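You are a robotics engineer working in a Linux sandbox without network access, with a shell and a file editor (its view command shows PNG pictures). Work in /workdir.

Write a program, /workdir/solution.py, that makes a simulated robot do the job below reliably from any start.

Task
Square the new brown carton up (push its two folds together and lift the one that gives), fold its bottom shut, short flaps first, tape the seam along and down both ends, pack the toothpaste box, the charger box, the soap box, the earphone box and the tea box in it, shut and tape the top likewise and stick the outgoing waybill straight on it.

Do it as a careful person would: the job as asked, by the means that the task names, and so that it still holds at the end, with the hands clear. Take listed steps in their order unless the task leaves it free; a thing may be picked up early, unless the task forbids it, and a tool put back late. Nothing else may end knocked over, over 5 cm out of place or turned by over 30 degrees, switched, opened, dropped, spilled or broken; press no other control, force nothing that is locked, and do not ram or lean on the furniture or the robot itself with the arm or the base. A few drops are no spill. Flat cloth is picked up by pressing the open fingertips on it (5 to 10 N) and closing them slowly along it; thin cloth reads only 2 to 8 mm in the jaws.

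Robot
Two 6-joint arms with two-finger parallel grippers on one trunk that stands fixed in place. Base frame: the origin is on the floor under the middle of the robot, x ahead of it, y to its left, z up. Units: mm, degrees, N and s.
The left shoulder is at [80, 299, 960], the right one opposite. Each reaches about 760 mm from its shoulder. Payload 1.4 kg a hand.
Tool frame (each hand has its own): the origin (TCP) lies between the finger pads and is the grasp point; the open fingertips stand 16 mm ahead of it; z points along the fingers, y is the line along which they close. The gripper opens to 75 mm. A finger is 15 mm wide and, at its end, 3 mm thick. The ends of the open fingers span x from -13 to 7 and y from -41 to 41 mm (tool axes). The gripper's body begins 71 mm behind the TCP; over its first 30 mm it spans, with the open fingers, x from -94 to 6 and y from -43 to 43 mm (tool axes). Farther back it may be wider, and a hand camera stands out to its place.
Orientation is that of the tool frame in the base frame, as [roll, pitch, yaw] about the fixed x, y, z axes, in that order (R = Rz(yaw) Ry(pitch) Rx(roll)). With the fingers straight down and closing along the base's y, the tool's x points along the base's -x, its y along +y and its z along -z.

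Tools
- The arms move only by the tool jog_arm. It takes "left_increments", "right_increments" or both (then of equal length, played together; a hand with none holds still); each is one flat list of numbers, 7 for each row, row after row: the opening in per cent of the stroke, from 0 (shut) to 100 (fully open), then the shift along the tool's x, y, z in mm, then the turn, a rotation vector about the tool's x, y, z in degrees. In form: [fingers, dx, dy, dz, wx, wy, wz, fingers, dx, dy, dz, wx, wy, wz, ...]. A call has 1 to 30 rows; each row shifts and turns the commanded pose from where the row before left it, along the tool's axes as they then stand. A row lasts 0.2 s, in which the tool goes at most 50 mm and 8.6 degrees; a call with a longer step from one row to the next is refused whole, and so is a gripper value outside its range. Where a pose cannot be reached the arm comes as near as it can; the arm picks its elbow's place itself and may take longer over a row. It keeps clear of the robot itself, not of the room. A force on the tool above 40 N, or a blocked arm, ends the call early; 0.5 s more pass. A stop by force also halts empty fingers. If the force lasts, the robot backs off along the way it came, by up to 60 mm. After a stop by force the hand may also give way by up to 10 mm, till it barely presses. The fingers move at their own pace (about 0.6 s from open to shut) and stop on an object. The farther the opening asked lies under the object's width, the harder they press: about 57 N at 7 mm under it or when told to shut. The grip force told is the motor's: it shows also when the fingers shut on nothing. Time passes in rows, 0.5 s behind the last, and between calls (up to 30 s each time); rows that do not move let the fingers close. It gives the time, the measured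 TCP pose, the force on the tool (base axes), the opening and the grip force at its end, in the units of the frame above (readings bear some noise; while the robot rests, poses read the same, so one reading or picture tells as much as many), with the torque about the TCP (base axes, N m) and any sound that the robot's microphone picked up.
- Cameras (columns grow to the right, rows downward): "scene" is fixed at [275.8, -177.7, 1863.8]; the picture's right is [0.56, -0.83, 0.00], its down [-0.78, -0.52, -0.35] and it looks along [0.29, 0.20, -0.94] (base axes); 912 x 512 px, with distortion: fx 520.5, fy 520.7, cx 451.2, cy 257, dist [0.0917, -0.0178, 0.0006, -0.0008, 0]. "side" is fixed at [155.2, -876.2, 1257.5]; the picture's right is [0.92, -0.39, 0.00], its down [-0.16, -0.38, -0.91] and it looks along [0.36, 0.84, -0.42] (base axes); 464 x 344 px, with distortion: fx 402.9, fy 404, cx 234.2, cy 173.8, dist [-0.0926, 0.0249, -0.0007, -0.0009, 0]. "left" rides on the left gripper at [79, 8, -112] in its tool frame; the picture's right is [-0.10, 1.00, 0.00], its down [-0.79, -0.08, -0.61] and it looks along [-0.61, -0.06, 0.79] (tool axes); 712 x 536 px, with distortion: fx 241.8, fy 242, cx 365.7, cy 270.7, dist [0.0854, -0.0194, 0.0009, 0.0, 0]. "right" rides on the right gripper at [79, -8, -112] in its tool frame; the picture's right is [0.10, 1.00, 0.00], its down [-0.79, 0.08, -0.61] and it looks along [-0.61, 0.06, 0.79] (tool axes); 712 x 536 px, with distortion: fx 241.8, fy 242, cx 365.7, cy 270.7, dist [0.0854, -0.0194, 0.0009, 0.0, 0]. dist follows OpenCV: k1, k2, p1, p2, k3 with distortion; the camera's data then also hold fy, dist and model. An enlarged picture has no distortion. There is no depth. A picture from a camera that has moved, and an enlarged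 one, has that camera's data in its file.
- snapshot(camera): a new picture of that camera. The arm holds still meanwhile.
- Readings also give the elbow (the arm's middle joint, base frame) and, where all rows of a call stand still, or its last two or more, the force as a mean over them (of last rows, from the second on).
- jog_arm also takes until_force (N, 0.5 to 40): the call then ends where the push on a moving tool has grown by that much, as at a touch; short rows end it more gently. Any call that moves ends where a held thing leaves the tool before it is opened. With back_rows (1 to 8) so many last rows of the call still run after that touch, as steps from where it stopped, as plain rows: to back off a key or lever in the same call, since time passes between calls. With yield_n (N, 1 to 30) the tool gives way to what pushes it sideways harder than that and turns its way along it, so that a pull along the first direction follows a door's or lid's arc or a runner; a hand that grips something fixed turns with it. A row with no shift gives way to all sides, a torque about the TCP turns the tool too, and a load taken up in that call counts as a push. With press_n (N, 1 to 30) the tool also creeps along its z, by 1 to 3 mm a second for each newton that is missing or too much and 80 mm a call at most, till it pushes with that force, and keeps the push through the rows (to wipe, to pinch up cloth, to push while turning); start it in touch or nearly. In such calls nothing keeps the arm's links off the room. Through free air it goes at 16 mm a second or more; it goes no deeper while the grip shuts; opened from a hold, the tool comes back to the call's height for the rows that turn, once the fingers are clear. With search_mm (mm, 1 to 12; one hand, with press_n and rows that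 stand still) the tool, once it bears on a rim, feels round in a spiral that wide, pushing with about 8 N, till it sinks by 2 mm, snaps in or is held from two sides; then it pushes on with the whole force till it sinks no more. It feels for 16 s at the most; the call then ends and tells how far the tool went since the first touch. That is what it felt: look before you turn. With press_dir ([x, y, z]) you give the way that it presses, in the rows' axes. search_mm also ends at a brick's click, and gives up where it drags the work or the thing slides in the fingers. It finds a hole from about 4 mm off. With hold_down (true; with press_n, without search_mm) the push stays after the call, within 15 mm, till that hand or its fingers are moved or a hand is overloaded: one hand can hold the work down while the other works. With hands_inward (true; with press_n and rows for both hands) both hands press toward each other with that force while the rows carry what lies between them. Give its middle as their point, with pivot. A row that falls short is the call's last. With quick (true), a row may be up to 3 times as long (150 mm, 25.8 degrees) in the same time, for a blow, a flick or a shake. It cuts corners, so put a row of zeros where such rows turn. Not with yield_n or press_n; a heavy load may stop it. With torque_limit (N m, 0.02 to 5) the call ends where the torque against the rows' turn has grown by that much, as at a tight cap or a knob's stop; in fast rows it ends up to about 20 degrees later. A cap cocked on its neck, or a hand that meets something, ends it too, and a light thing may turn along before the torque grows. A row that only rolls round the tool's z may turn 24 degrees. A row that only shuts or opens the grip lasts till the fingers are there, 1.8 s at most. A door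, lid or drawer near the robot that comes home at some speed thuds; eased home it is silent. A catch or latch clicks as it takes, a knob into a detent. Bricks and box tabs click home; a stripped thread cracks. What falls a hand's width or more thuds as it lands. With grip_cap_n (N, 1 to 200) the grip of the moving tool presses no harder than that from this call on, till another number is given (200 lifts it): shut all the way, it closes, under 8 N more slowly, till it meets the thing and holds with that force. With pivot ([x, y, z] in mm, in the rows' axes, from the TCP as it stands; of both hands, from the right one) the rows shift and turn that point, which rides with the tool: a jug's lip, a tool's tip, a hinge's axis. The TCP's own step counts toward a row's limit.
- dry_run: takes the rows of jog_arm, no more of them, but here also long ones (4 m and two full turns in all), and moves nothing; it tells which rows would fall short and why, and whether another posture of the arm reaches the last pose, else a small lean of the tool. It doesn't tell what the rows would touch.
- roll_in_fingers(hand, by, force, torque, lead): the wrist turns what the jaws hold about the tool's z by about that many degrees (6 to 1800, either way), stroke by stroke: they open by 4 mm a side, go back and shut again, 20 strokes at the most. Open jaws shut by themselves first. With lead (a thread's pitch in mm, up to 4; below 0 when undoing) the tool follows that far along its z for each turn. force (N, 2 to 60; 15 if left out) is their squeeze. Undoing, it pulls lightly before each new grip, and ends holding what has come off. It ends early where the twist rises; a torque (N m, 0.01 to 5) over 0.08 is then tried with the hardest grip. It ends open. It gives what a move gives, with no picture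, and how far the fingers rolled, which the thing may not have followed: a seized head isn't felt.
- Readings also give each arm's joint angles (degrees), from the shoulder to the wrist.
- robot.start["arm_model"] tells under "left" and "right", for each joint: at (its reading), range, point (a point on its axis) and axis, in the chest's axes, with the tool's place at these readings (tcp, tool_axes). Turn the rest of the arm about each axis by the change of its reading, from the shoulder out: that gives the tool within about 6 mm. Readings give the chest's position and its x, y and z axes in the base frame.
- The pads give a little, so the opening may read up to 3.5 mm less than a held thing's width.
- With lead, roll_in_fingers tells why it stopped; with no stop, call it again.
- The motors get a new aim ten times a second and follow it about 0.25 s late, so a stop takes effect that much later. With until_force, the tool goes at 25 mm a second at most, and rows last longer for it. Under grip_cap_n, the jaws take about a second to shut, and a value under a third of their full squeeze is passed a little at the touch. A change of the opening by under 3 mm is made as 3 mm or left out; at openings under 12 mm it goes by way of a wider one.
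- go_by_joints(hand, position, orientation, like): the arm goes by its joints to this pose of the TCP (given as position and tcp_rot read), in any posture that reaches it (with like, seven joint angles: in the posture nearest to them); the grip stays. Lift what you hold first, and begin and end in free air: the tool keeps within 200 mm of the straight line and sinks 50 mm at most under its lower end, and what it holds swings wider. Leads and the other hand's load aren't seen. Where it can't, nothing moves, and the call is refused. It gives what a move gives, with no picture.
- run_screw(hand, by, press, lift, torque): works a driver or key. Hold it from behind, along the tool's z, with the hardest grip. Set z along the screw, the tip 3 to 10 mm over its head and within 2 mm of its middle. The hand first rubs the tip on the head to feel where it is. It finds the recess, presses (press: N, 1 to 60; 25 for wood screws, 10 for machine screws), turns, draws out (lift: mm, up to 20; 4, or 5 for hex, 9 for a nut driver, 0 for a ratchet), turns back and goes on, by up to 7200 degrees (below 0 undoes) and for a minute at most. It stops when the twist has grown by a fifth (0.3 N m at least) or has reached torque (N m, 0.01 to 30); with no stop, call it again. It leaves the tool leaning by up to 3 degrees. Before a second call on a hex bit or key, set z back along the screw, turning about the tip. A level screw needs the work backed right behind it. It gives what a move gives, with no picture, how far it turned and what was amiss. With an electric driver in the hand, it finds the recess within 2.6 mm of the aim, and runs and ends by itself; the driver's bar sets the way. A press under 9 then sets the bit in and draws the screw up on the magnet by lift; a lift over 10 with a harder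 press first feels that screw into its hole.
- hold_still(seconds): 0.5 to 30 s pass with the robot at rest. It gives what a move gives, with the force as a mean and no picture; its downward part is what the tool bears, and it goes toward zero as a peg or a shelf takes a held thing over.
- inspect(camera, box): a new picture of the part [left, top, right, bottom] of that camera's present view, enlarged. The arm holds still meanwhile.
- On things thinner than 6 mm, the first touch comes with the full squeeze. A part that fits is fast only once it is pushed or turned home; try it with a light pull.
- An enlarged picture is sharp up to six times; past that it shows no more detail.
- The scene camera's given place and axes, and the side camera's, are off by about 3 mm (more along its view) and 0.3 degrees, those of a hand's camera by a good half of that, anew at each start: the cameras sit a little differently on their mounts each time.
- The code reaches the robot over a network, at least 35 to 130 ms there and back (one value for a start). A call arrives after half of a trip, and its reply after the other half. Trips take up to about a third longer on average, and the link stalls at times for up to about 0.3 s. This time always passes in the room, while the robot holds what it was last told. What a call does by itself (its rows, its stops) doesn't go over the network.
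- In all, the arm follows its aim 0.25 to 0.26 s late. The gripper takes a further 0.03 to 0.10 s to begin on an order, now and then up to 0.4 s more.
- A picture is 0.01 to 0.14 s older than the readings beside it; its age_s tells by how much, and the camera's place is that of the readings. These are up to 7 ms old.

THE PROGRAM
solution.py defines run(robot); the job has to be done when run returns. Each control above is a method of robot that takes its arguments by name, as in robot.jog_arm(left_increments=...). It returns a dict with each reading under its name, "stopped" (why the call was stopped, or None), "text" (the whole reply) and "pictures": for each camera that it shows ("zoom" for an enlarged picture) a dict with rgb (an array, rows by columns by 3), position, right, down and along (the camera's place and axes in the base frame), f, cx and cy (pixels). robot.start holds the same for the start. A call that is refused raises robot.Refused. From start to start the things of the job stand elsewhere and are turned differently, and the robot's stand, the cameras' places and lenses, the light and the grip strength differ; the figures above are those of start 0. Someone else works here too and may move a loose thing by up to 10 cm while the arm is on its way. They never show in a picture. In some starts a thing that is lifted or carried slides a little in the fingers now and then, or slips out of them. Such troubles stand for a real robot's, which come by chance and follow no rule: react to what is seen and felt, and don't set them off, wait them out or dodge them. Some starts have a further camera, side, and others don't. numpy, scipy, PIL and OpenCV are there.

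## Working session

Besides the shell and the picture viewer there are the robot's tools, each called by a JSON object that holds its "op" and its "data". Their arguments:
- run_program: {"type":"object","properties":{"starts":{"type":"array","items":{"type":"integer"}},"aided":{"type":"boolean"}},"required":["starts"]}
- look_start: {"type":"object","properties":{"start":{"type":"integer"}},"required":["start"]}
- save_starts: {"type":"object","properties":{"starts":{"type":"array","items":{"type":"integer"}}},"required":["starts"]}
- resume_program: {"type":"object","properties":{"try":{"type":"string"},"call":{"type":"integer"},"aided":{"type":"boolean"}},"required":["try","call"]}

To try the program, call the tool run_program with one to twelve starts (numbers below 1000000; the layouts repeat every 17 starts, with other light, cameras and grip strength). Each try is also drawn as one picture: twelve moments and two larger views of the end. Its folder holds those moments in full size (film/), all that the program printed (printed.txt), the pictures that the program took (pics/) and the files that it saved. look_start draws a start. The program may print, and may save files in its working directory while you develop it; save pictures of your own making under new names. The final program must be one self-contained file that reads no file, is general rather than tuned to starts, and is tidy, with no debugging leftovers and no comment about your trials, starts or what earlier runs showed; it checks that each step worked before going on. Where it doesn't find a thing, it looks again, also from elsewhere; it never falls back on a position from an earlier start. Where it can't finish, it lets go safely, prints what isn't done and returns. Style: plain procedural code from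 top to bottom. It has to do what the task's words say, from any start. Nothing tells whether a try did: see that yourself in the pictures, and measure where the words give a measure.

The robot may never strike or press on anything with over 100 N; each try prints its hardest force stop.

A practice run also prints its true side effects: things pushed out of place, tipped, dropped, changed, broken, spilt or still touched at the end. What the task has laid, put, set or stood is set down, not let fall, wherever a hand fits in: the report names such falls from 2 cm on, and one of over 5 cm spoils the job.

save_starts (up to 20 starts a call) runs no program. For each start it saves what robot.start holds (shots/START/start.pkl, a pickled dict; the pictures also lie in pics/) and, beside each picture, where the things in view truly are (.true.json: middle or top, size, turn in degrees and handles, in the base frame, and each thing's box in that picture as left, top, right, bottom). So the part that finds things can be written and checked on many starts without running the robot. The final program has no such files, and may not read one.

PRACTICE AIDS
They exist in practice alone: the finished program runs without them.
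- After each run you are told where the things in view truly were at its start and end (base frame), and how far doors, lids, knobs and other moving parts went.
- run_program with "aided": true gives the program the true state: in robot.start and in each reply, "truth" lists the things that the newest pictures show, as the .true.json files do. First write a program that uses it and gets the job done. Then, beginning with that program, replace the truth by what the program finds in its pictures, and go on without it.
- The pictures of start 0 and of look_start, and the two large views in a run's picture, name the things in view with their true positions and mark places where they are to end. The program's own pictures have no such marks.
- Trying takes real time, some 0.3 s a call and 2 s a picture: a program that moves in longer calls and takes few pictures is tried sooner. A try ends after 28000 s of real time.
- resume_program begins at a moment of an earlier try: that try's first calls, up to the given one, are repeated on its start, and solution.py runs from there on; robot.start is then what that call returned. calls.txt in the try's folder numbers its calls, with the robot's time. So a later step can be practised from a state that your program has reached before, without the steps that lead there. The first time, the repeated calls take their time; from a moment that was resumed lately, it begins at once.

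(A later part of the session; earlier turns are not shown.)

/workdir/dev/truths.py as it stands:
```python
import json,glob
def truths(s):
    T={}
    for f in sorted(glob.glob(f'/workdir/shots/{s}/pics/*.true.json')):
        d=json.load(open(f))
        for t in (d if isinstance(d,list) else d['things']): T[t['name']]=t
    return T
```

View /workdir/view/m.png

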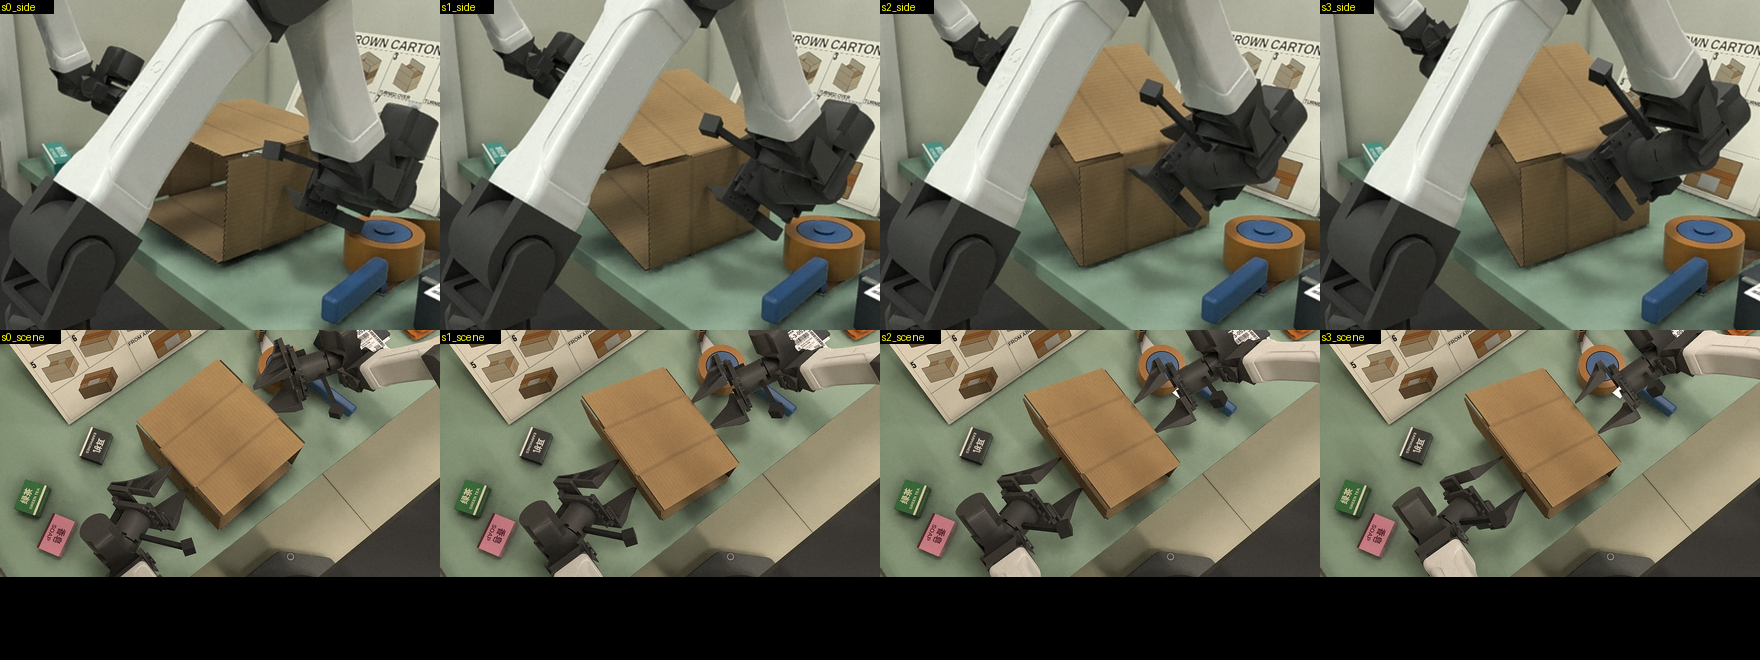

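```bash
cd /workdir; ls; ls runs
```

```text
an1.py
an2.py
an3.py
an4.py
an5.py
an6.py
an7.py
an8.py
an9.py
dev
mont.py
pics
runs
shots
solution.py
start0
view
002_start0
003_start16
004_start16
005_start16
006_start16
007_start16
008_start16
009_start16
010_start16
011_start16
012_start16
013_start16
014_start16
015_start16
016_start16
017_start16
018_start16
019_start16
020_start16
021_start16
022_start16
023_start16
```

```bash
cd /workdir; cat dev/base.py; cat dev/exp.py
```

```text
import numpy as np, pickle, time, os
from scipy.spatial.transform import Rotation as Rot
from PIL import Image
np.set_printoptions(precision=1,suppress=True,linewidth=170)
HANDS=('left','right')
SIDE={'left':1.0,'right':-1.0}
LOW=np.array([-148.,-88,2,-88,2,-118]); HIGH=np.array([173.,118,175,88,178,118])
REF=np.array([0.,0,90,0,90,0])
def rot(axis,deg):
    a=np.asarray(axis,float); a=a/np.linalg.norm(a); t=np.radians(deg)
    K=np.array([[0,-a[2],a[1]],[a[2],0,-a[0]],[-a[1],a[0],0]])
    return np.eye(3)+np.sin(t)*K+(1-np.cos(t))*K@K
X,Y,Z=np.eye(3)
def pose(p,R=np.eye(3)):
    T=np.eye(4);T[:3,:3]=R;T[:3,3]=p;return T
def inv(T):
    return pose(-T[:3,:3].T@T[:3,3],T[:3,:3].T)
def rv(R): return np.degrees(Rot.from_matrix(R).as_rotvec())
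def vr(w): return Rot.from_rotvec(np.radians(w)).as_matrix()
def joints_model(h):
    s=SIDE[h];y=300*s
    P=np.array([[60,y,960],[80,y,960],[80,y,1224],[325,y,1284],[399,y,1284],[434.3,y,1284.]])
    A=np.array([[0,0,-s],[0,1,0],[0,1,0],[0,1,0],[0,0,s],[-s,0,0.]])
    return P,A,pose([565.3,y,1240],np.array([[0,0,1],[0,1,0],[-1,0,0.]]))
def fk(h,q,full=False):
    P,A,T0=joints_model(h);M=np.eye(4);ps=[];ax=[];Ms=[]
    for j in range(6):
        ps.append(M[:3,:3]@P[j]+M[:3,3]);ax.append(M[:3,:3]@A[j])
        R=rot(A[j],q[j]-REF[j]);M=M@pose(P[j]-R@P[j],R);Ms.append(M)
    T=M@T0
    return (T,np.array(ps),np.array(ax),Ms) if full else T
def jac(h,q):
    T,ps,ax,_=fk(h,q,True)
    return T,np.r_[np.cross(ax,T[:3,3]-ps).T*np.pi/180,ax.T]
def ik(h,T,q0=None,it=60):
    q=np.array(q0 if q0 is not None else [0,10,90,60,90,0],float);W=np.array([1,1,1,3,3,3.])
    for i in range(it):
        F,J=jac(h,q);e=np.r_[T[:3,3]-F[:3,3],rv(T[:3,:3]@F[:3,:3].T)]*W
        if np.linalg.norm(e)<0.02:break
        J=J*W[:,None];d=np.linalg.solve(J.T@J+0.05*np.eye(6),J.T@e)
        d*=min(1,20/np.abs(d).max());q=np.clip(q+d,LOW,HIGH)
    return q,np.linalg.norm(e)
def margin(q): return np.minimum(q-LOW,HIGH-q).min()
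def down(yaw=0,pitch=0,roll=0):
    """fingers down; yaw about z; pitch>0 points the fingers forward; roll>0 points them to the left"""
    return rot(Z,yaw)@rot(Y,-pitch)@rot(X,roll)@np.diag([-1.,1,-1])
S={}
def note(r):
    if 'left_position' in r:
        S['r']=r
    if r.get('truth'): S['truth']={t['name']:t for t in r['truth']}
    return r
def read(h):
    r=S['r'];return pose(r[h+'_position'],Rot.from_euler('xyz',r[h+'_tcp_rot'],degrees=True).as_matrix())
def qof(h): return np.array(S['r'][h+'_joint angles'])[[0,1,3,4,5,6]]
def force(h): return np.array(S['r'].get(h+'_mean force',S['r'][h+'_contact_force']))
def begin(robot):
    S['robot']=robot;S['n']=0;S['t0']=time.time()
    note(robot.start)
    if 'left_position' not in robot.start: note(robot.hold_still(seconds=0.5))
    S['cmd']={h:read(h) for h in HANDS};S['grip']={h:100. for h in HANDS}
def blend(A,B,t):
    return pose(A[:3,3]+(B[:3,3]-A[:3,3])*t,A[:3,:3]@vr(rv(A[:3,:3].T@B[:3,:3])*t))
def steps(A,B,v,w):
    return max(np.linalg.norm(B[:3,3]-A[:3,3])/v,np.linalg.norm(rv(A[:3,:3].T@B[:3,:3]))/w)
def play(tracks,grips=None,**kw):
    """tracks: hand -> list of poses, one a row"""
    n=len(next(iter(tracks.values())));r=None
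    for a in range(0,n,30):
        args={}
        for h,tr in tracks.items():
            rows=[];C=S['cmd'][h]
            for k,T in enumerate(tr[a:a+30]):
                D=inv(C)@T;C=T
                if grips and h in grips: S['grip'][h]=float(grips[h][a+k] if np.ndim(grips[h]) else grips[h])
                rows+=[S['grip'][h],*map(float,D[:3,3]),*map(float,rv(D[:3,:3]))]
            args[h+'_increments']=rows;S['cmd'][h]=C
        r=note(S['robot'].jog_arm(**args,**kw))
        if 'out of reach' in r['text']: raise RuntimeError([l for l in r['text'].split('\n') if 'out of reach' in l])
        if r['stopped']:
            print('STOPPED',r['stopped'])
            for h in tracks:S['cmd'][h]=read(h)
            break
    return r
def move(v=40,w=8,grips=None,kw={},**ways):
    ways={h:([T] if isinstance(T,np.ndarray) else list(T)) for h,T in ways.items()}
    m=max(map(len,ways.values()));tr={h:[] for h in ways};C={h:S['cmd'][h] for h in ways}
    for k in range(m):
        G={h:W[min(k,len(W)-1)] for h,W in ways.items()}
        n=max(1,int(np.ceil(max(steps(C[h],G[h],v,w) for h in ways)-1e-6)))
        for h in ways: tr[h]+=[blend(C[h],G[h],(i+1)/n) for i in range(n)]
        C=G
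    return play(tr,grips,**kw)
def grip(h,pct,n=1,**kw): return play({h:[S['cmd'][h]]*n},{h:pct},**kw)
def by_joints(h,T,like=None):
    kw={} if like is None else {'like':[float(x) for x in np.insert(like,2,0)]}
    r=note(S['robot'].go_by_joints(hand=h,position=[float(x) for x in T[:3,3]],orientation=[float(x) for x in Rot.from_matrix(T[:3,:3]).as_euler('xyz',degrees=True)],**kw))
    S['cmd'][h]=T;return r
def snap(cam,name=None):
    p=note(S['robot'].snapshot(camera=cam))['pictures'][cam]
    if name: Image.fromarray(p['rgb']).save(name+'.png')
    return p
def zoom(cam,box,name=None):
    p=note(S['robot'].inspect(camera=cam,box=[int(b) for b in box]))['pictures']['zoom']
    if name: Image.fromarray(p['rgb']).save(name+'.png')
    return p
def proj(c,P):
    q=(np.atleast_2d(P)-c['position'])@np.array([c['right'],c['down'],c['along']]).T
    x,y=q[:,0]/q[:,2],q[:,1]/q[:,2]
    k1,k2,p1,p2,k3=c.get('dist',np.zeros(5)); r2=x*x+y*y; s=1+k1*r2+k2*r2*r2
    return np.c_[c['f']*(x*s+2*p1*x*y+p2*(r2+2*x*x))+c['cx'], c.get('fy',c['f'])*(y*s+p1*(r2+2*y*y)+2*p2*x*y)+c['cy']]
def zoom_at(cam,P,r,name=None):
    c=S['robot'].start['pictures'].get(cam) or S.setdefault('cam_'+cam,None)
    if c is None: c=S['cam_'+cam]=snap(cam)
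    u=proj(c,P)[0];k=r*c['f']/np.linalg.norm(np.array(P)-c['position']);H,W=c['rgb'].shape[:2]
    return zoom(cam,[max(0,u[0]-k),max(0,u[1]-k),min(W,u[0]+k),min(H,u[1]+k)],name)
from vis import *
OFF={'left':np.array([0.02,0.13,0.12,-0.37,-0.12,-0.43]),'right':np.array([0.43,0.36,-0.42,0.25,0.94,-1.0])}
WR={'left':np.array([-2.,0.09,-0.53]),'right':np.array([0.32,0.8,0.])}
def err(h,q):
    T,J=jac(h,q);d=J@OFF[h];return d[:3],vr(d[3:]+J[3:,3:]@WR[h])
def true(h):
    d,R=err(h,qof(h));T=read(h);return pose(T[:3,3]+d,R@T[:3,:3])
def aim(h,T):
    q,e=ik(h,T,qof(h))
    if e>1: print('IK short',h,T[:3,3],round(e,1),q)
    d,R=err(h,q);return pose(T[:3,3]-d,R.T@T[:3,:3])
def go(v=40,w=8,grips=None,kw={},**ways):
    return move(v,w,grips,kw,**{h:[aim(h,T) for T in([W] if isinstance(W,np.ndarray) else W)] for h,W in ways.items()})
def tip(p,R,d=16.,x=-3,y=0): return pose(np.array(p,float)-R@[x,y,d],R)
def tip_of(h): return xf(true(h),[-3,0,16])
def resume(robot,cmd=None):
    begin(robot)
    for h in HANDS:S['grip'][h]=100. if S['r'][h+'_finger_gap']>70 else 0.
def state(tag=''):
    t=S.get('truth',{});n='new brown carton';o=[]
    for k,v in t.items():
        if k.startswith(n) and 'now' in v:o.append(''.join(w[0] if w not in('back','bottom') else w[:2] for w in k[len(n):].split())+'=%g'%v['now'])
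    c=t.get(n,{});i=t.get(n+' inside',{})
    print(tag,'t%.0f'%S['r']['clock'],' '.join(sorted(o)),'C',c.get('centre'),c.get('yaw'),c.get('tilt'),'|',*[f"{h[0]} {tip_of(h)} F{force(h)}" for h in HANDS])
def shots(name,P,r=200,cams=('side',)):
    for c in cams: zoom_at(c,P,r,name+'_'+c)
KP=np.array([80,80,80,10,10,10.])
def push(h,T,F,at=(-3,0,16),M=(0,0,0)):
    """command that holds the true pose T while the tool point `at` exerts force F on the room"""
    A=aim(h,T);q,e=ik(h,A,qof(h));_,J=jac(h,q);F=np.array(F,float)
    tau=J[:3].T@F*180/np.pi/1000+J[3:].T@(np.cross(A[:3,:3]@np.array(at)/1000,F)+M)
    return fk(h,q+np.degrees(tau/KP))
def brief(tag):
    t=S['truth'];g=lambda n:t.get('new brown carton '+n,{}).get('now');c=t.get('new brown carton',{})
    print(tag,'lw',g('left wall') or g('right wall'),c.get('centre'),c.get('yaw'),c.get('tilt'),*[f"{h[0]} {tip_of(h)} F{force(h)}" for h in HANDS])
    return g('left wall') or g('right wall') or 0
ROLLER=np.array([230.,-34,0])
def gunpose(roller,dep,yaw=0):
    R=rot(Z,yaw)@rot(Y,dep)@rot(X,90)
    return pose(np.array(roller,float)-R@ROLLER,R)
def tr(name):
    return S['truth'].get(name)
def loaded(h,T,loads,q0=None):
    A=aim(h,T);q,e=ik(h,A,qof(h) if q0 is None else q0);_,J=jac(h,q);tau=np.zeros(6)
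    for F,at in loads:
        F=np.array(F,float);tau+=J[:3].T@F*180/np.pi/1000+J[3:].T@np.cross(A[:3,:3]@np.array(at)/1000,F)
    return fk(h,q+np.degrees(tau/KP))
def felt(h):
    """joint torques the springs exert"""
    q,e=ik(h,S['cmd'][h],qof(h));return np.radians(q-qof(h))*KP
def gunpose2(roller,dep,yaw=0):
    R=rot(Z,yaw)@rot(Y,dep)@rot(X,-90)
    return pose(np.array(roller,float)-R@ROLLER,R)
PANELS=['','back wall','left wall','right wall']+[f'{s} {e} flap' for e in('bottom','top') for s in('front','back','left','right')]
def carton_truth(T0=None,fresh=True):
    if fresh:
        seen={}
        for c in ('scene','side'):
            try: snap(c);seen.update(S['truth'])
            except Exception as e: pass
        S['truth']=seen
    t=S['truth'];P=[t.get(('new brown carton '+n).strip()) for n in PANELS]
    fl=np.array([p['now'] if p else np.nan for p in P[4:]])
    th=P[2]['now'] if P[2] else P[3]['now'] if P[3] else 180-P[1]['now'] if P[1] else S.get('theta',90.)
    C=carton_panels(th,np.nan_to_num(fl)).mean(1);k=[i for i,p in enumerate(P) if p]
    A=C[k];B=np.array([P[i]['centre'] for i in k])
    R=Rot.align_vectors(B-B.mean(0),A-A.mean(0))[0].as_matrix();T=pose(B.mean(0)-R@A.mean(0),R)
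    S['theta']=th;S['carton']=T;S['flaps']=fl
    return T,th,fl
def report(tag,fresh=True):
    T,th,fl=carton_truth(fresh=fresh);mid=xf(T,[0,-75*np.cos(np.radians(th)),75*np.sin(np.radians(th))])
    print(tag,'th',th,'mid',mid,'X',(T[:3,0]*100).round(),'Y',(T[:3,1]*100).round(),'fl',fl.round(),*[f"{h[0]}F{force(h).round()}" for h in HANDS])
    return T,th,fl
def frame(z,y):
    z=np.array(z,float)/np.linalg.norm(z);y=np.array(y,float);y-=z*(y@z);y/=np.linalg.norm(y);return np.array([np.cross(y,z),y,z]).T
def pinch(T,th,h,beta,s=75,depth=20,end=-1):
    d=np.array([0,-np.cos(np.radians(th)),np.sin(np.radians(th))]);n=np.cross(d,X)
    p=np.array([end*(47+75-depth),SIDE[h]*110,0])+s*d+SIDE[h]*1.75*n
    return T@pose(p,frame(-end*np.cos(np.radians(beta))*X-np.sin(np.radians(beta))*d,n))
def gaps(): return [S['r'][h+'_finger_gap'] for h in HANDS],[S['r'][h+'_grip_force'] for h in HANDS]
def side_grasp(h,half,gam,psi,flip,off=(0,0,0)):
    s=SIDE[h];z=np.array([0,-s*np.cos(np.radians(gam)),-np.sin(np.radians(gam))])
    return tip(np.array([0,s*half,0])+off,rot(Y,psi)@frame(z,flip*s*X))
def jmove(grips=None,rate=6,**goal):
    """joint-space move to poses (or joint vectors)"""
    qs={};q0={}
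    for h,T in goal.items():
        q0[h]=ik(h,S['cmd'][h],qof(h))[0];qs[h]=T
    n=int(max(np.abs(qs[h]-q0[h]).max() for h in goal)/rate*1.6)+1
    return play({h:[fk(h,q0[h]+(qs[h]-q0[h])*(i+1)/n) for i in range(n)] for h in goal},grips)
def solve(h,T,seeds=None):
    seeds=seeds or [[0,30,100,a,j5,j6] for a in (-20,50) for j5 in (40,140) for j6 in(-80,80)]
    q,e=min((ik(h,T,s) for s in seeds),key=lambda r:r[1]-0.01*margin(r[0]))
    if e>1:print('solve short',h,e,q)
    return q
```

```bash
cd /workdir; cat dev/vis.py; cat runs/021_start16/solution.py; cat runs/011_start16/solution.py; cat solution.py
```

```text
from base import *
import cv2
from scipy.optimize import least_squares
from scipy.ndimage import map_coordinates
TABLE=750.
LEN,WID,BOARD,FLAP=220.,150.,3.5,75.
HALF={'long':50.5,'short':47.}
CUBE=np.array([[i,j,k] for i in(0,1) for j in(0,1) for k in(0,1)],float)
CUBE_EDGES=[(a,b) for a in range(8) for b in range(a+1,8) if bin(a^b).count('1')==1]
def xf(T,P): return np.asarray(P)@T[:3,:3].T+T[:3,3]
def slab(lo,hi): return np.array(lo)+CUBE*(np.array(hi)-np.array(lo))
def carton_panels(theta=90.,flaps=np.zeros(8)):
    """carton frame: x towards the top, y towards the left wall, z from the front wall to the back wall; origin in the middle of the front wall's inner face.
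    flaps: bottom front,back,left,right, top front,back,left,right"""
    d=np.array([0,-np.cos(np.radians(theta)),np.sin(np.radians(theta))])*WID
    a,b=np.array([0,LEN/2,0]),np.array([0,-LEN/2,0]);walls=[(a,b,'long'),(b+d,a+d,'long'),(a+d,a,'short'),(b,b+d,'short')];out=[];fl=[[],[]]
    for k,(p,q,kind) in enumerate(walls):
        L=np.linalg.norm(q-p);e=(q-p)/L;n=np.cross(X,e);H=HALF[kind]
        out.append(p+slab([-H,0,0],[H,L,BOARD])@np.array([X,e,n]))
        for end,s in enumerate((-1,1)):
            t=np.radians(flaps[4*end+k]);u=s*X*np.cos(t)-n*np.sin(t);m=n*np.cos(t)+s*X*np.sin(t)
            fl[end].append(p+s*H*X+slab([0,2.5,0],[FLAP+0.5,L-2.5,BOARD])@np.array([u,e,m]))
    return np.array(out+fl[0]+fl[1])
def cam_pose(c): return pose(c['position'],np.array([c['right'],c['down'],c['along']]).T)
def with_pose(c,T):
    d=dict(c);d['position']=T[:3,3];d['right'],d['down'],d['along']=T[:3,:3].T;return d
def depth(c,P): return (P-c['position'])@c['along']
def in_view(c,P,m=2):
    q=(P-c['position'])@np.array([c['right'],c['down'],c['along']]).T;H,W=c['rgb'].shape[:2]
    u=proj(c,P)
    return (q[:,2]>20)&(np.hypot(q[:,0],q[:,1])<1.75*q[:,2])&(u[:,0]>m)&(u[:,1]>m)&(u[:,0]<W-1-m)&(u[:,1]<H-1-m)
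def outline(c,pieces,step=6.):
    """points (piece, corner a, corner b, t) on the outline of the union of boxes, with their outward normals in the picture"""
    ids=[]
    for k,B in enumerate(pieces):
        for a,b in CUBE_EDGES:
            n=int(np.linalg.norm(B[b]-B[a])/step)
            ids+=[(k,a,b,(i+0.5)/n) for i in range(n)]
    ids=np.array(ids);k,a,b=ids[:,:3].astype(int).T;t=ids[:,3:]
    P=pieces[k,a]*(1-t)+pieces[k,b]*t;E=pieces[k,b]-pieces[k,a];E/=np.linalg.norm(E,axis=1)[:,None]
    ray=P-c['position'];N=np.cross(ray,E);N/=np.linalg.norm(N,axis=1)[:,None]+1e-9
    hit=lambda Q:hits(c['position'],Q-c['position'],pieces).any(0)
    p,m=hit(P+0.3*N),hit(P-0.3*N);N[p]*=-1
    ok=(p!=m)&in_view(c,P);ok[ok]=~hits(c['position'],(P+3*N-c['position'])[ok],pieces).any(0)
    P,N,E=P[ok],N[ok],E[ok];u=proj(c,P);e=proj(c,P+E)-u;n=np.c_[e[:,1],-e[:,0]];n/=np.linalg.norm(n,axis=1)[:,None]+1e-9
    n*=np.sign(((proj(c,P+N)-u)*n).sum(1))[:,None]
    return (k[ok],a[ok],b[ok],t[ok]),u,n
def hits(o,rays,pieces):
    A=np.linalg.inv(np.stack([pieces[:,4]-pieces[:,0],pieces[:,2]-pieces[:,0],pieces[:,1]-pieces[:,0]],1))
    oo=np.einsum('ki,kij->kj',o-pieces[:,0],A)[:,None];d=rays@A;d[np.abs(d)<1e-12]=1e-12
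    t0,t1=-oo/d,(1-oo)/d
    return np.minimum(t0,t1).max(2)<np.maximum(t0,t1).min(2)
def points_of(pieces,ids):
    k,a,b,t=ids;return pieces[k,a]*(1-t)+pieces[k,b]*t
def profiles(im,u,n,r):
    s=np.arange(-r,r+0.25,0.5);g=(u[:,None]+n[:,None]*s[None,:,None]).astype('f4')
    return s,cv2.remap(im,g[...,0],g[...,1],cv2.INTER_LINEAR,borderMode=cv2.BORDER_REPLICATE)
def redness(rgb): return (rgb[...,0]-rgb[...,1])/(rgb[...,0]+rgb[...,1]+12)
def smooth(c):
    if 'soft' not in c: c['soft']=cv2.GaussianBlur(c['rgb'].astype('f4'),(0,0),0.8)
    return c['soft']
def card_edges(c,u,n,r):
    """along each normal, where brown card gives way to green table"""
    s,p=profiles(smooth(c),u,n,r+3);red=redness(p);f=p[...,0]-p[...,1];k=6
    step=red[:,:-2*k]-red[:,2*k:];good=(red[:,:-2*k]>0.06)&(red[:,2*k:]<-0.025)
    g=(red[:,k-2:-k-2]-red[:,k+2:len(s)-k+2])*good
    s=s[k:-k];i=np.argmax(g*(1-0.4*np.abs(s)/r),1);j=np.arange(len(u));ok=(g[j,i]>0.02)&(i>0)&(i<len(s)-1)
    i=np.clip(i,1,len(s)-2);a,b,d=g[j,i-1],g[j,i],g[j,i+1]
    return s[i]+np.clip(0.25*(a-d)/np.minimum(a-2*b+d,-1e-6),-0.25,0.25),ok
def draw(c,name,pts=(),pieces=None,scale=1):
    im=cv2.resize(c['rgb'],None,fx=scale,fy=scale,interpolation=cv2.INTER_CUBIC)
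    if pieces is not None:
        for B in pieces:
            for a,b in CUBE_EDGES:
                P=np.linspace(B[a],B[b],8)
                if in_view(c,P,-300).all():cv2.polylines(im,[(((proj(c,P)+0.5)*scale-0.5)*16).astype('i4')],False,(0,255,255),1,cv2.LINE_AA,4)
    for P,col in pts:
        for p in P: cv2.circle(im,tuple((((p+0.5)*scale-0.5)*16).astype(int)),20,col,-1,cv2.LINE_AA,4)
    Image.fromarray(im).save(name)
import sys; sys.path.insert(0,'/workdir/dev')
from exp import *
def run(robot):
    resume(robot)
    T,th,fl=report('rest')
    RV=down(0,28,22)
    def vee(th,F=(0,0,0),up=0,out=0):
        t=np.radians(th);K=xf(T,[-10,-113-150*np.cos(t),150*np.sin(t)+3.5])
        return push('right',tip(K+[0,-out,up-15],RV,y=-20),F)
    RL=down(0,15,-35)
    move(right=vee(th,up=50,out=12),grips={'right':53})
    move(v=10,right=vee(th,out=12),left=push('left',tip([490,220,746],RL),[0,-3,0]))
    for t,F in((45,(0,4,-2)),(60,(0,4,-2)),(80,(0,3,-4)),(97,(0,3,-7))):
        move(v=10,right=vee(t,F));report('cmd%d'%t)
    shots('a',[500,0,830],200,('side',))
    go(v=20,left=[tip([470,260,790],RL),tip([330,300,900],down(0,15,-10))]);report('left away')
    last=97
    for top in(115,130,145):
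        move(v=10,right=[vee(t,(0,0,-3)) for t in np.linspace(last,top,5)]);report('cmd%d'%top)
        last=top
    shots('b',[500,150,830],200,('side',))
    for t in(130,115,100):
        move(v=10,right=vee(t,up=5));report('back%d'%t)
    move(v=10,right=vee(100,up=40));report('up')
    note(robot.hold_still(seconds=20));report('later')
import sys; sys.path.insert(0,'/workdir/dev')
from exp import *
def run(robot):
    begin(robot)
    x=490
    RL,RR=down(0,15,-35),down(0,15,0)
    yl=220;yr=yl-370
    go(left=tip([x,yl+15,790],RL),right=tip([x,yr-10,790],RR),grips={'left':0,'right':0})
    go(v=10,left=tip([x,yl+12,745],RL),right=tip([x,yr-10,745],RR))
    def at(th,F,lift=0):
        t=np.radians(th)
        return dict(left=push('left',tip([x,yl,746],RL),[0,-F,0]),right=push('right',tip([x,yl-220-150*np.cos(t),749+138*np.sin(t)+lift],RR),[0,F,0]))
    for th,F,lift in((0,3,0),(0,8,0),(0,22,0),(3,22,8),(6,22,12),(10,22,12),(15,18,10),(25,12,8),(40,8,5),(60,6,0),(75,5,0),(90,5,0)):
        r=move(v=10,w=3,**at(th,F,lift));lw=brief('th%d F%d'%(th,F))
        if r['stopped']:return
    shots('a',[500,35,800],230,('side','scene'))
    for th,F in((80,2),(70,0),(50,0)):
        r=move(v=10,w=3,**at(th,F));brief('back%d'%th)
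    note(robot.hold_still(seconds=5));brief('wait')
    shots('b',[500,35,800],230,('side','scene'))
import sys; sys.path.insert(0,'/workdir/dev')
from exp import *
def mid_frame():
    T,th,fl=report('now');return T@pose([0,-75*np.cos(np.radians(th)),75*np.sin(np.radians(th))])
def run(robot):
    resume(robot)
    M=mid_frame()
    G={h:side_grasp(h,113.5,30,-65,-1,(0,0,15)) for h in HANDS}
    away=lambda h,d:pose([0,SIDE[h]*d,0])
    jmove({'left':100,'right':100},**{h:solve(h,pose([0,0,90])@M@away(h,35)@G[h]) for h in HANDS})
    go(v=20,**{h:M@away(h,25)@G[h] for h in HANDS})
    def hold(M,F=9): return {h:push(h,M@G[h],-SIDE[h]*F*M[:3,1]) for h in HANDS}
    move(v=8,**hold(M,2));move(v=8,**hold(M));report('squeezed')
    shots('a',[480,30,850],260,('side','scene'))
    yaw=np.degrees(np.arctan2(M[1,0],M[0,0]));ways={h:[] for h in HANDS}
    for t in np.linspace(0,1,10)[1:]:
        a=np.radians(90*t);p=M[:3,3]*(1-t)+np.array([440,0,0])*t
        p[2]=750+78.5*np.cos(a)+126*np.sin(a)+12*min(1,6*(1-t))
        for h,T in hold(pose(p,rot(Z,yaw*(1-t))@rot(Y,90*t))).items():ways[h].append(T)
    for i in range(4):
        move(v=15,w=4,**{h:w[i] for h,w in ways.items()});report('s%d'%i);print(*[f"{tip_of(h)} {qof(h)} {felt(h)}" for h in HANDS],sep='\n')
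        shots('s%d'%i,[480,30,850],260,('side','scene'))
```

View /workdir/start0/pics/000_scene.png

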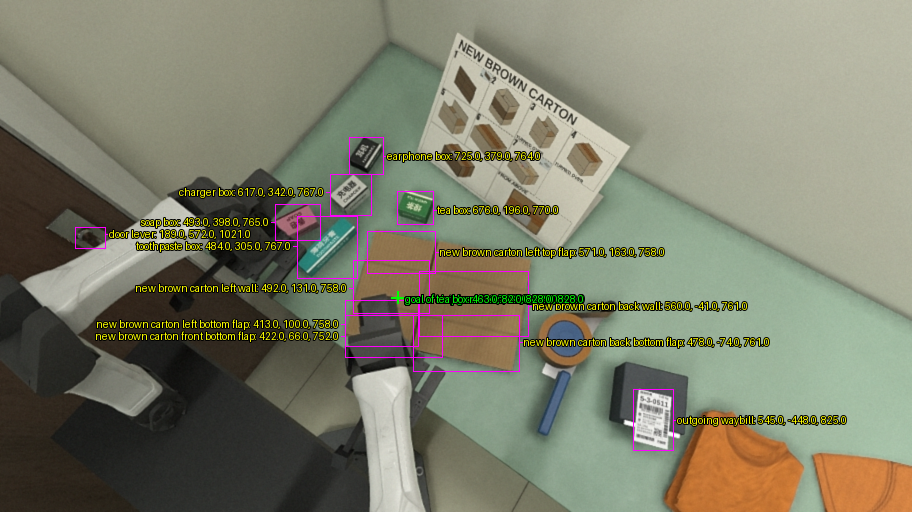

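```bash
cd /workdir; python3 -c "
import sys; sys.path.insert(0,'dev')
from truths import truths
import json
t=truths(16)
for k,v in (t.items() if isinstance(t,dict) else enumerate(t)):
    print(k, json.dumps(v)[:420])
"; ls view | tail -50; ls runs/002_start0 runs/002_start0/pics | head -50
```

```text
new brown carton {"name": "new brown carton", "centre": [500.0, 110.0, 752.0], "size": [220.0, 101.0, 4.0], "yaw": -90.0, "tilt": 0, "foot_top_z": [750.0, 753.0]}
toothpaste box {"name": "toothpaste box", "centre": [378.0, 442.0, 767.0], "size": [145.0, 40.0, 34.0], "yaw": -103.0, "tilt": 0, "foot_top_z": [750.0, 784.0]}
new brown carton inside {"name": "new brown carton inside", "top": [455.0, 110.0, 828.0], "size": [208.0, 138.0], "yaw": -90.0}
charger box {"name": "charger box", "centre": [420.0, 312.0, 767.0], "size": [75.0, 52.0, 34.0], "yaw": 28.0, "tilt": 0, "foot_top_z": [750.0, 784.0], "box": [159, 173, 179, 194]}
soap box {"name": "soap box", "centre": [568.0, 400.0, 765.0], "size": [80.0, 52.0, 30.0], "yaw": 120.0, "tilt": 0, "foot_top_z": [750.0, 780.0], "box": [178, 160, 206, 176]}
earphone box {"name": "earphone box", "centre": [683.0, 219.0, 764.0], "size": [72.0, 50.0, 28.0], "yaw": 124.0, "tilt": 0, "foot_top_z": [750.0, 778.0], "box": [238, 168, 263, 182]}
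tea box {"name": "tea box", "centre": [666.0, 398.0, 770.0], "size": [68.0, 50.0, 40.0], "yaw": -55.0, "tilt": 0, "foot_top_z": [750.0, 790.0], "box": [204, 153, 226, 170]}
outgoing waybill {"name": "outgoing waybill", "centre": [490.0, -405.0, 825.0], "size": [60.0, 94.0, 0.0], "yaw": -90.0, "tilt": 0, "foot_top_z": [824.0, 826.0], "box": [363, 239, 423, 272]}
new brown carton back bottom flap {"name": "new brown carton back bottom flap", "centre": [411.0, -40.0, 761.0], "handles": [[381.0, -76.0, 761.0]], "moves": "turns", "axis": [0.0, -1.0, 0.0], "pivot": [449.0, -40.0, 761.0], "now": 0.0, "shut_open": [90.0, 0.0], "box": [195, 207, 275, 250]}
new brown carton left bottom flap {"name": "new brown carton left bottom flap", "centre": [415.0, 145.0, 758.0], "handles": [[385.0, 121.0, 759.0]], "moves": "turns", "axis": [0.0, -1.0, 0.03], "pivot": [453.0, 145.0, 758.0], "now": 0.0, "shut_open": [90.0, 0.0], "box": [168, 193, 219, 215]}
new brown carton right bottom flap {"name": "new brown carton right bottom flap", "centre": [415.0, -75.0, 754.0], "handles": [[385.0, -51.0, 754.0]], "moves": "turns", "axis": [0.0, 1.0, -0.03], "pivot": [453.0, -75.0, 754.0], "now": -0.0, "shut_open": [90.0, 0.0], "box": [211, 228, 275, 251]}
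new brown carton front bottom flap {"name": "new brown carton front bottom flap", "centre": [411.0, 110.0, 752.0], "handles": [[381.0, 146.0, 752.0]], "moves": "turns", "axis": [0.0, 1.0, 0.0], "pivot": [449.0, 110.0, 752.0], "now": 0.0, "shut_open": [90.0, 0.0], "box": [167, 199, 212, 229]}
new brown carton left wall {"name": "new brown carton left wall", "centre": [500.0, 145.0, 758.0], "moves": "turns", "axis": [-1.0, 0.0, 0.0], "pivot": [500.0, 70.0, 759.0], "now": 2.0, "shut_open": [90.0, 0.0], "box": [191, 186, 246, 206]}
new brown carton back wall {"name": "new brown carton back wall", "centre": [500.0, -40.0, 761.0], "moves": "turns", "axis": [-1.0, 0.0, 0.0], "pivot": [500.0, -150.0, 759.0], "now": 178.0, "shut_open": [90.0, 0.0], "box": [218, 198, 308, 240]}
new brown carton right wall {"name": "new brown carton right wall", "centre": [500.0, -75.0, 754.0], "moves": "turns", "axis": [-1.0, 0.0, 0.0], "pivot": [500.0, 0.0, 753.0], "now": 2.0, "shut_open": [90.0, 0.0], "box": [275, 228, 306, 241]}
door lever {"name": "door lever", "centre": [189.0, 572.0, 1021.0], "handles": [[158.0, 494.0, 1022.0]], "moves": "turns", "axis": [0.0, -1.0, 0.0], "pivot": [228.0, 552.0, 1020.0], "now": -0.0, "shut_open": [0.0, 40.0], "box": [48, 94, 77, 104]}
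a.png
b.png
c1.png
c2.png
c22.png
c26.png
m.png
m0.png
m1.png
m2.png
runs/002_start0:
calls.txt
card.png
card1.png
card2.png
card3.png
card_side.png
carton_side.png
feeder.png
feeder_side.png
film
film.png
gun.png
gun_side.png
pics
printed.txt
solution.py

runs/002_start0/pics:
000_left.json
000_left.png
000_right.json
000_right.png
000_scene.json
000_scene.png
000_side.json
000_side.png
001_zoom.json
001_zoom.png
002_zoom.json
002_zoom.png
003_zoom.json
003_zoom.png
004_zoom.json
004_zoom.png
005_zoom.json
005_zoom.png
006_zoom.json
006_zoom.png
007_zoom.json
007_zoom.png
008_zoom.json
008_zoom.png
009_zoom.json
009_zoom.png
010_zoom.json
010_zoom.png
```

View /workdir/runs/002_start0/card.png

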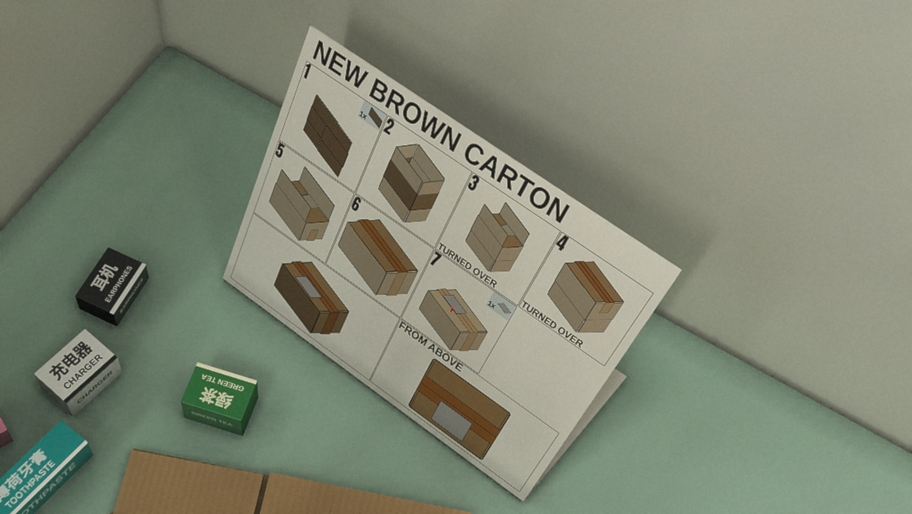

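```bash
cd /workdir; ls runs/023_start16 runs/022_start16; cat runs/023_start16/printed.txt | head -60; cat runs/022_start16/solution.py
```

```text
runs/022_start16:
a_scene.png
a_side.png
b_scene.png
b_side.png
c_scene.png
c_side.png
calls.txt
film
film.png
pics
printed.txt
solution.py

runs/023_start16:
a_scene.png
a_side.png
calls.txt
film
film.png
pics
printed.txt
s0_scene.png
s0_side.png
s1_scene.png
s1_side.png
s2_scene.png
s2_side.png
s3_scene.png
s3_side.png
solution.py
now th 77.0 mid [513.3  22.  826.8] X [100.   8.   0.] Y [ -8. 100.   0.] fl [nan  0.  0. -0. nan  0.  0. nan] lF[-0.  0. -2.] rF[2. 1. 2.]
squeezed th 76.4 mid [515.3  20.5 826.5] X [100.   7.   0.] Y [ -7. 100.   0.] fl [nan  0.  0. -0. nan nan  0. -0.] lF[-1. 11.  2.] rF[  2. -12.   8.]
s0 th 92.9 mid [499.5  15.5 840.3] X [100.   7.  -4.] Y [ -7. 100.   6.] fl [nan  0.  0. -0. nan nan  0. -0.] lF[ 3. 10. -5.] rF[ 5. -8. -2.]
[495.  129.6 876. ] [ -0.9  39.6 122.5 -38.1  31.1  93.9] [ 3.4 -0.5 -0.9  0.2 -0.3 -0. ]
[519.1 -98.9 878.4] [  2.2  45.3 110.8 -34.5  27.3  88.5] [ 5.2 -0.7 -0.4  0.8 -0.4  0.3]
s1 th 114.2 mid [486.4  14.5 870.5] X [100.   0.   0.] Y [-0. 92. 39.] fl [nan  0.  0. -0. nan nan  0. -0.] lF[ 3.  7. -4.] rF[-1. -6. -2.]
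[491.6 126.4 898.2] [ -0.5  34.  119.1 -19.8  30.9  94. ] [ 3.1  0.7 -0.7  0.1 -0.3  0. ]
[499.1 -96.2 877.8] [  2.7  41.3 110.6 -15.8  27.6  89. ] [ 4.2 -1.6 -2.8  0.3 -0.4  0.3]
s2 th 125.7 mid [488.6  12.5 886.5] X [100.  -3.  -0.] Y [ 2. 85. 53.] fl [nan  0.  0. -0. nan nan  0. -0.] lF[ 1.  2. -3.] rF[-2.  0. -2.]
[479.9 111.1 912.5] [  1.3  32.1 114.4  -3.5  29.   94.8] [ 0.9  0.2 -0.9  0.2 -0.1 -0.1]
[480.3 -80.9 899.1] [  4.6  38.3 107.2   1.2  25.6  90.2] [ 1.1 -1.1 -2.7  0.1  0.   0.1]
s3 th 125.9 mid [488.   10.7 887.5] X [100.  -2.  -0.] Y [ 2. 84. 54.] fl [nan  0.  0. -0. nan nan  0. -0.] lF[-0.  1. -4.] rF[-1. -1. -2.]
[474.9 109.3 923.2] [  1.5  31.8 108.3  13.8  28.4  94.2] [ 1.   0.5 -0.3 -0.  -0.1  0. ]
[474.5 -81.5 909.2] [  4.6  37.7 102.5  16.5  25.5  90.3] [ 0.7 -1.3 -2.  -0.   0.   0.2]
import sys; sys.path.insert(0,'/workdir/dev')
from exp import *
def mid_frame():
    T,th,fl=report('now');return T@pose([0,-75*np.cos(np.radians(th)),75*np.sin(np.radians(th))])
def run(robot):
    resume(robot);S['grip']['right']=53
    go(right=tip([380,-150,980],down(0,28,22)))
    RL=down(0,20,-35)
    go(left=[tip([480,265,860],RL),tip([505,260,790],RL)])
    go(v=10,left=tip([505,140,790],RL));go(left=tip([480,200,930],RL))
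    M=mid_frame()
    G={h:side_grasp(h,113.5,30,-65,-1,(0,0,15)) for h in HANDS}
    away=lambda h,d:pose([0,SIDE[h]*d,0])
    jmove({'left':100,'right':100},**{h:solve(h,pose([0,0,90])@M@away(h,35)@G[h]) for h in HANDS})
    go(v=20,**{h:M@away(h,25)@G[h] for h in HANDS})
    def hold(M,F=9): return {h:push(h,M@G[h],-SIDE[h]*F*M[:3,1]) for h in HANDS}
    move(v=8,**hold(M,2));move(v=8,**hold(M));report('squeezed')
    shots('a',[480,30,850],260,('side','scene'))
    yaw=np.degrees(np.arctan2(M[1,0],M[0,0]));ways={h:[] for h in HANDS}
    for t in np.linspace(0,1,10)[1:]:
        a=np.radians(90*t);p=M[:3,3]*(1-t)+np.array([440,0,0])*t
        p[2]=750+78.5*np.cos(a)+126*np.sin(a)+12*min(1,6*(1-t))
        for h,T in hold(pose(p,rot(Z,yaw*(1-t))@rot(Y,90*t))).items():ways[h].append(T)
    move(v=15,w=4,**{h:w[:5] for h,w in ways.items()});report('half')
    move(v=15,w=4,**{h:w[5:] for h,w in ways.items()});report('up')
    shots('b',[440,0,870],260,('side','scene'))
    E=pose([440,0,874],rot(Y,90))
    move(v=8,**hold(E));go(v=10,**{h:E@away(h,30)@G[h] for h in HANDS});report('stood')
    shots('c',[440,0,870],260,('side','scene'))
```

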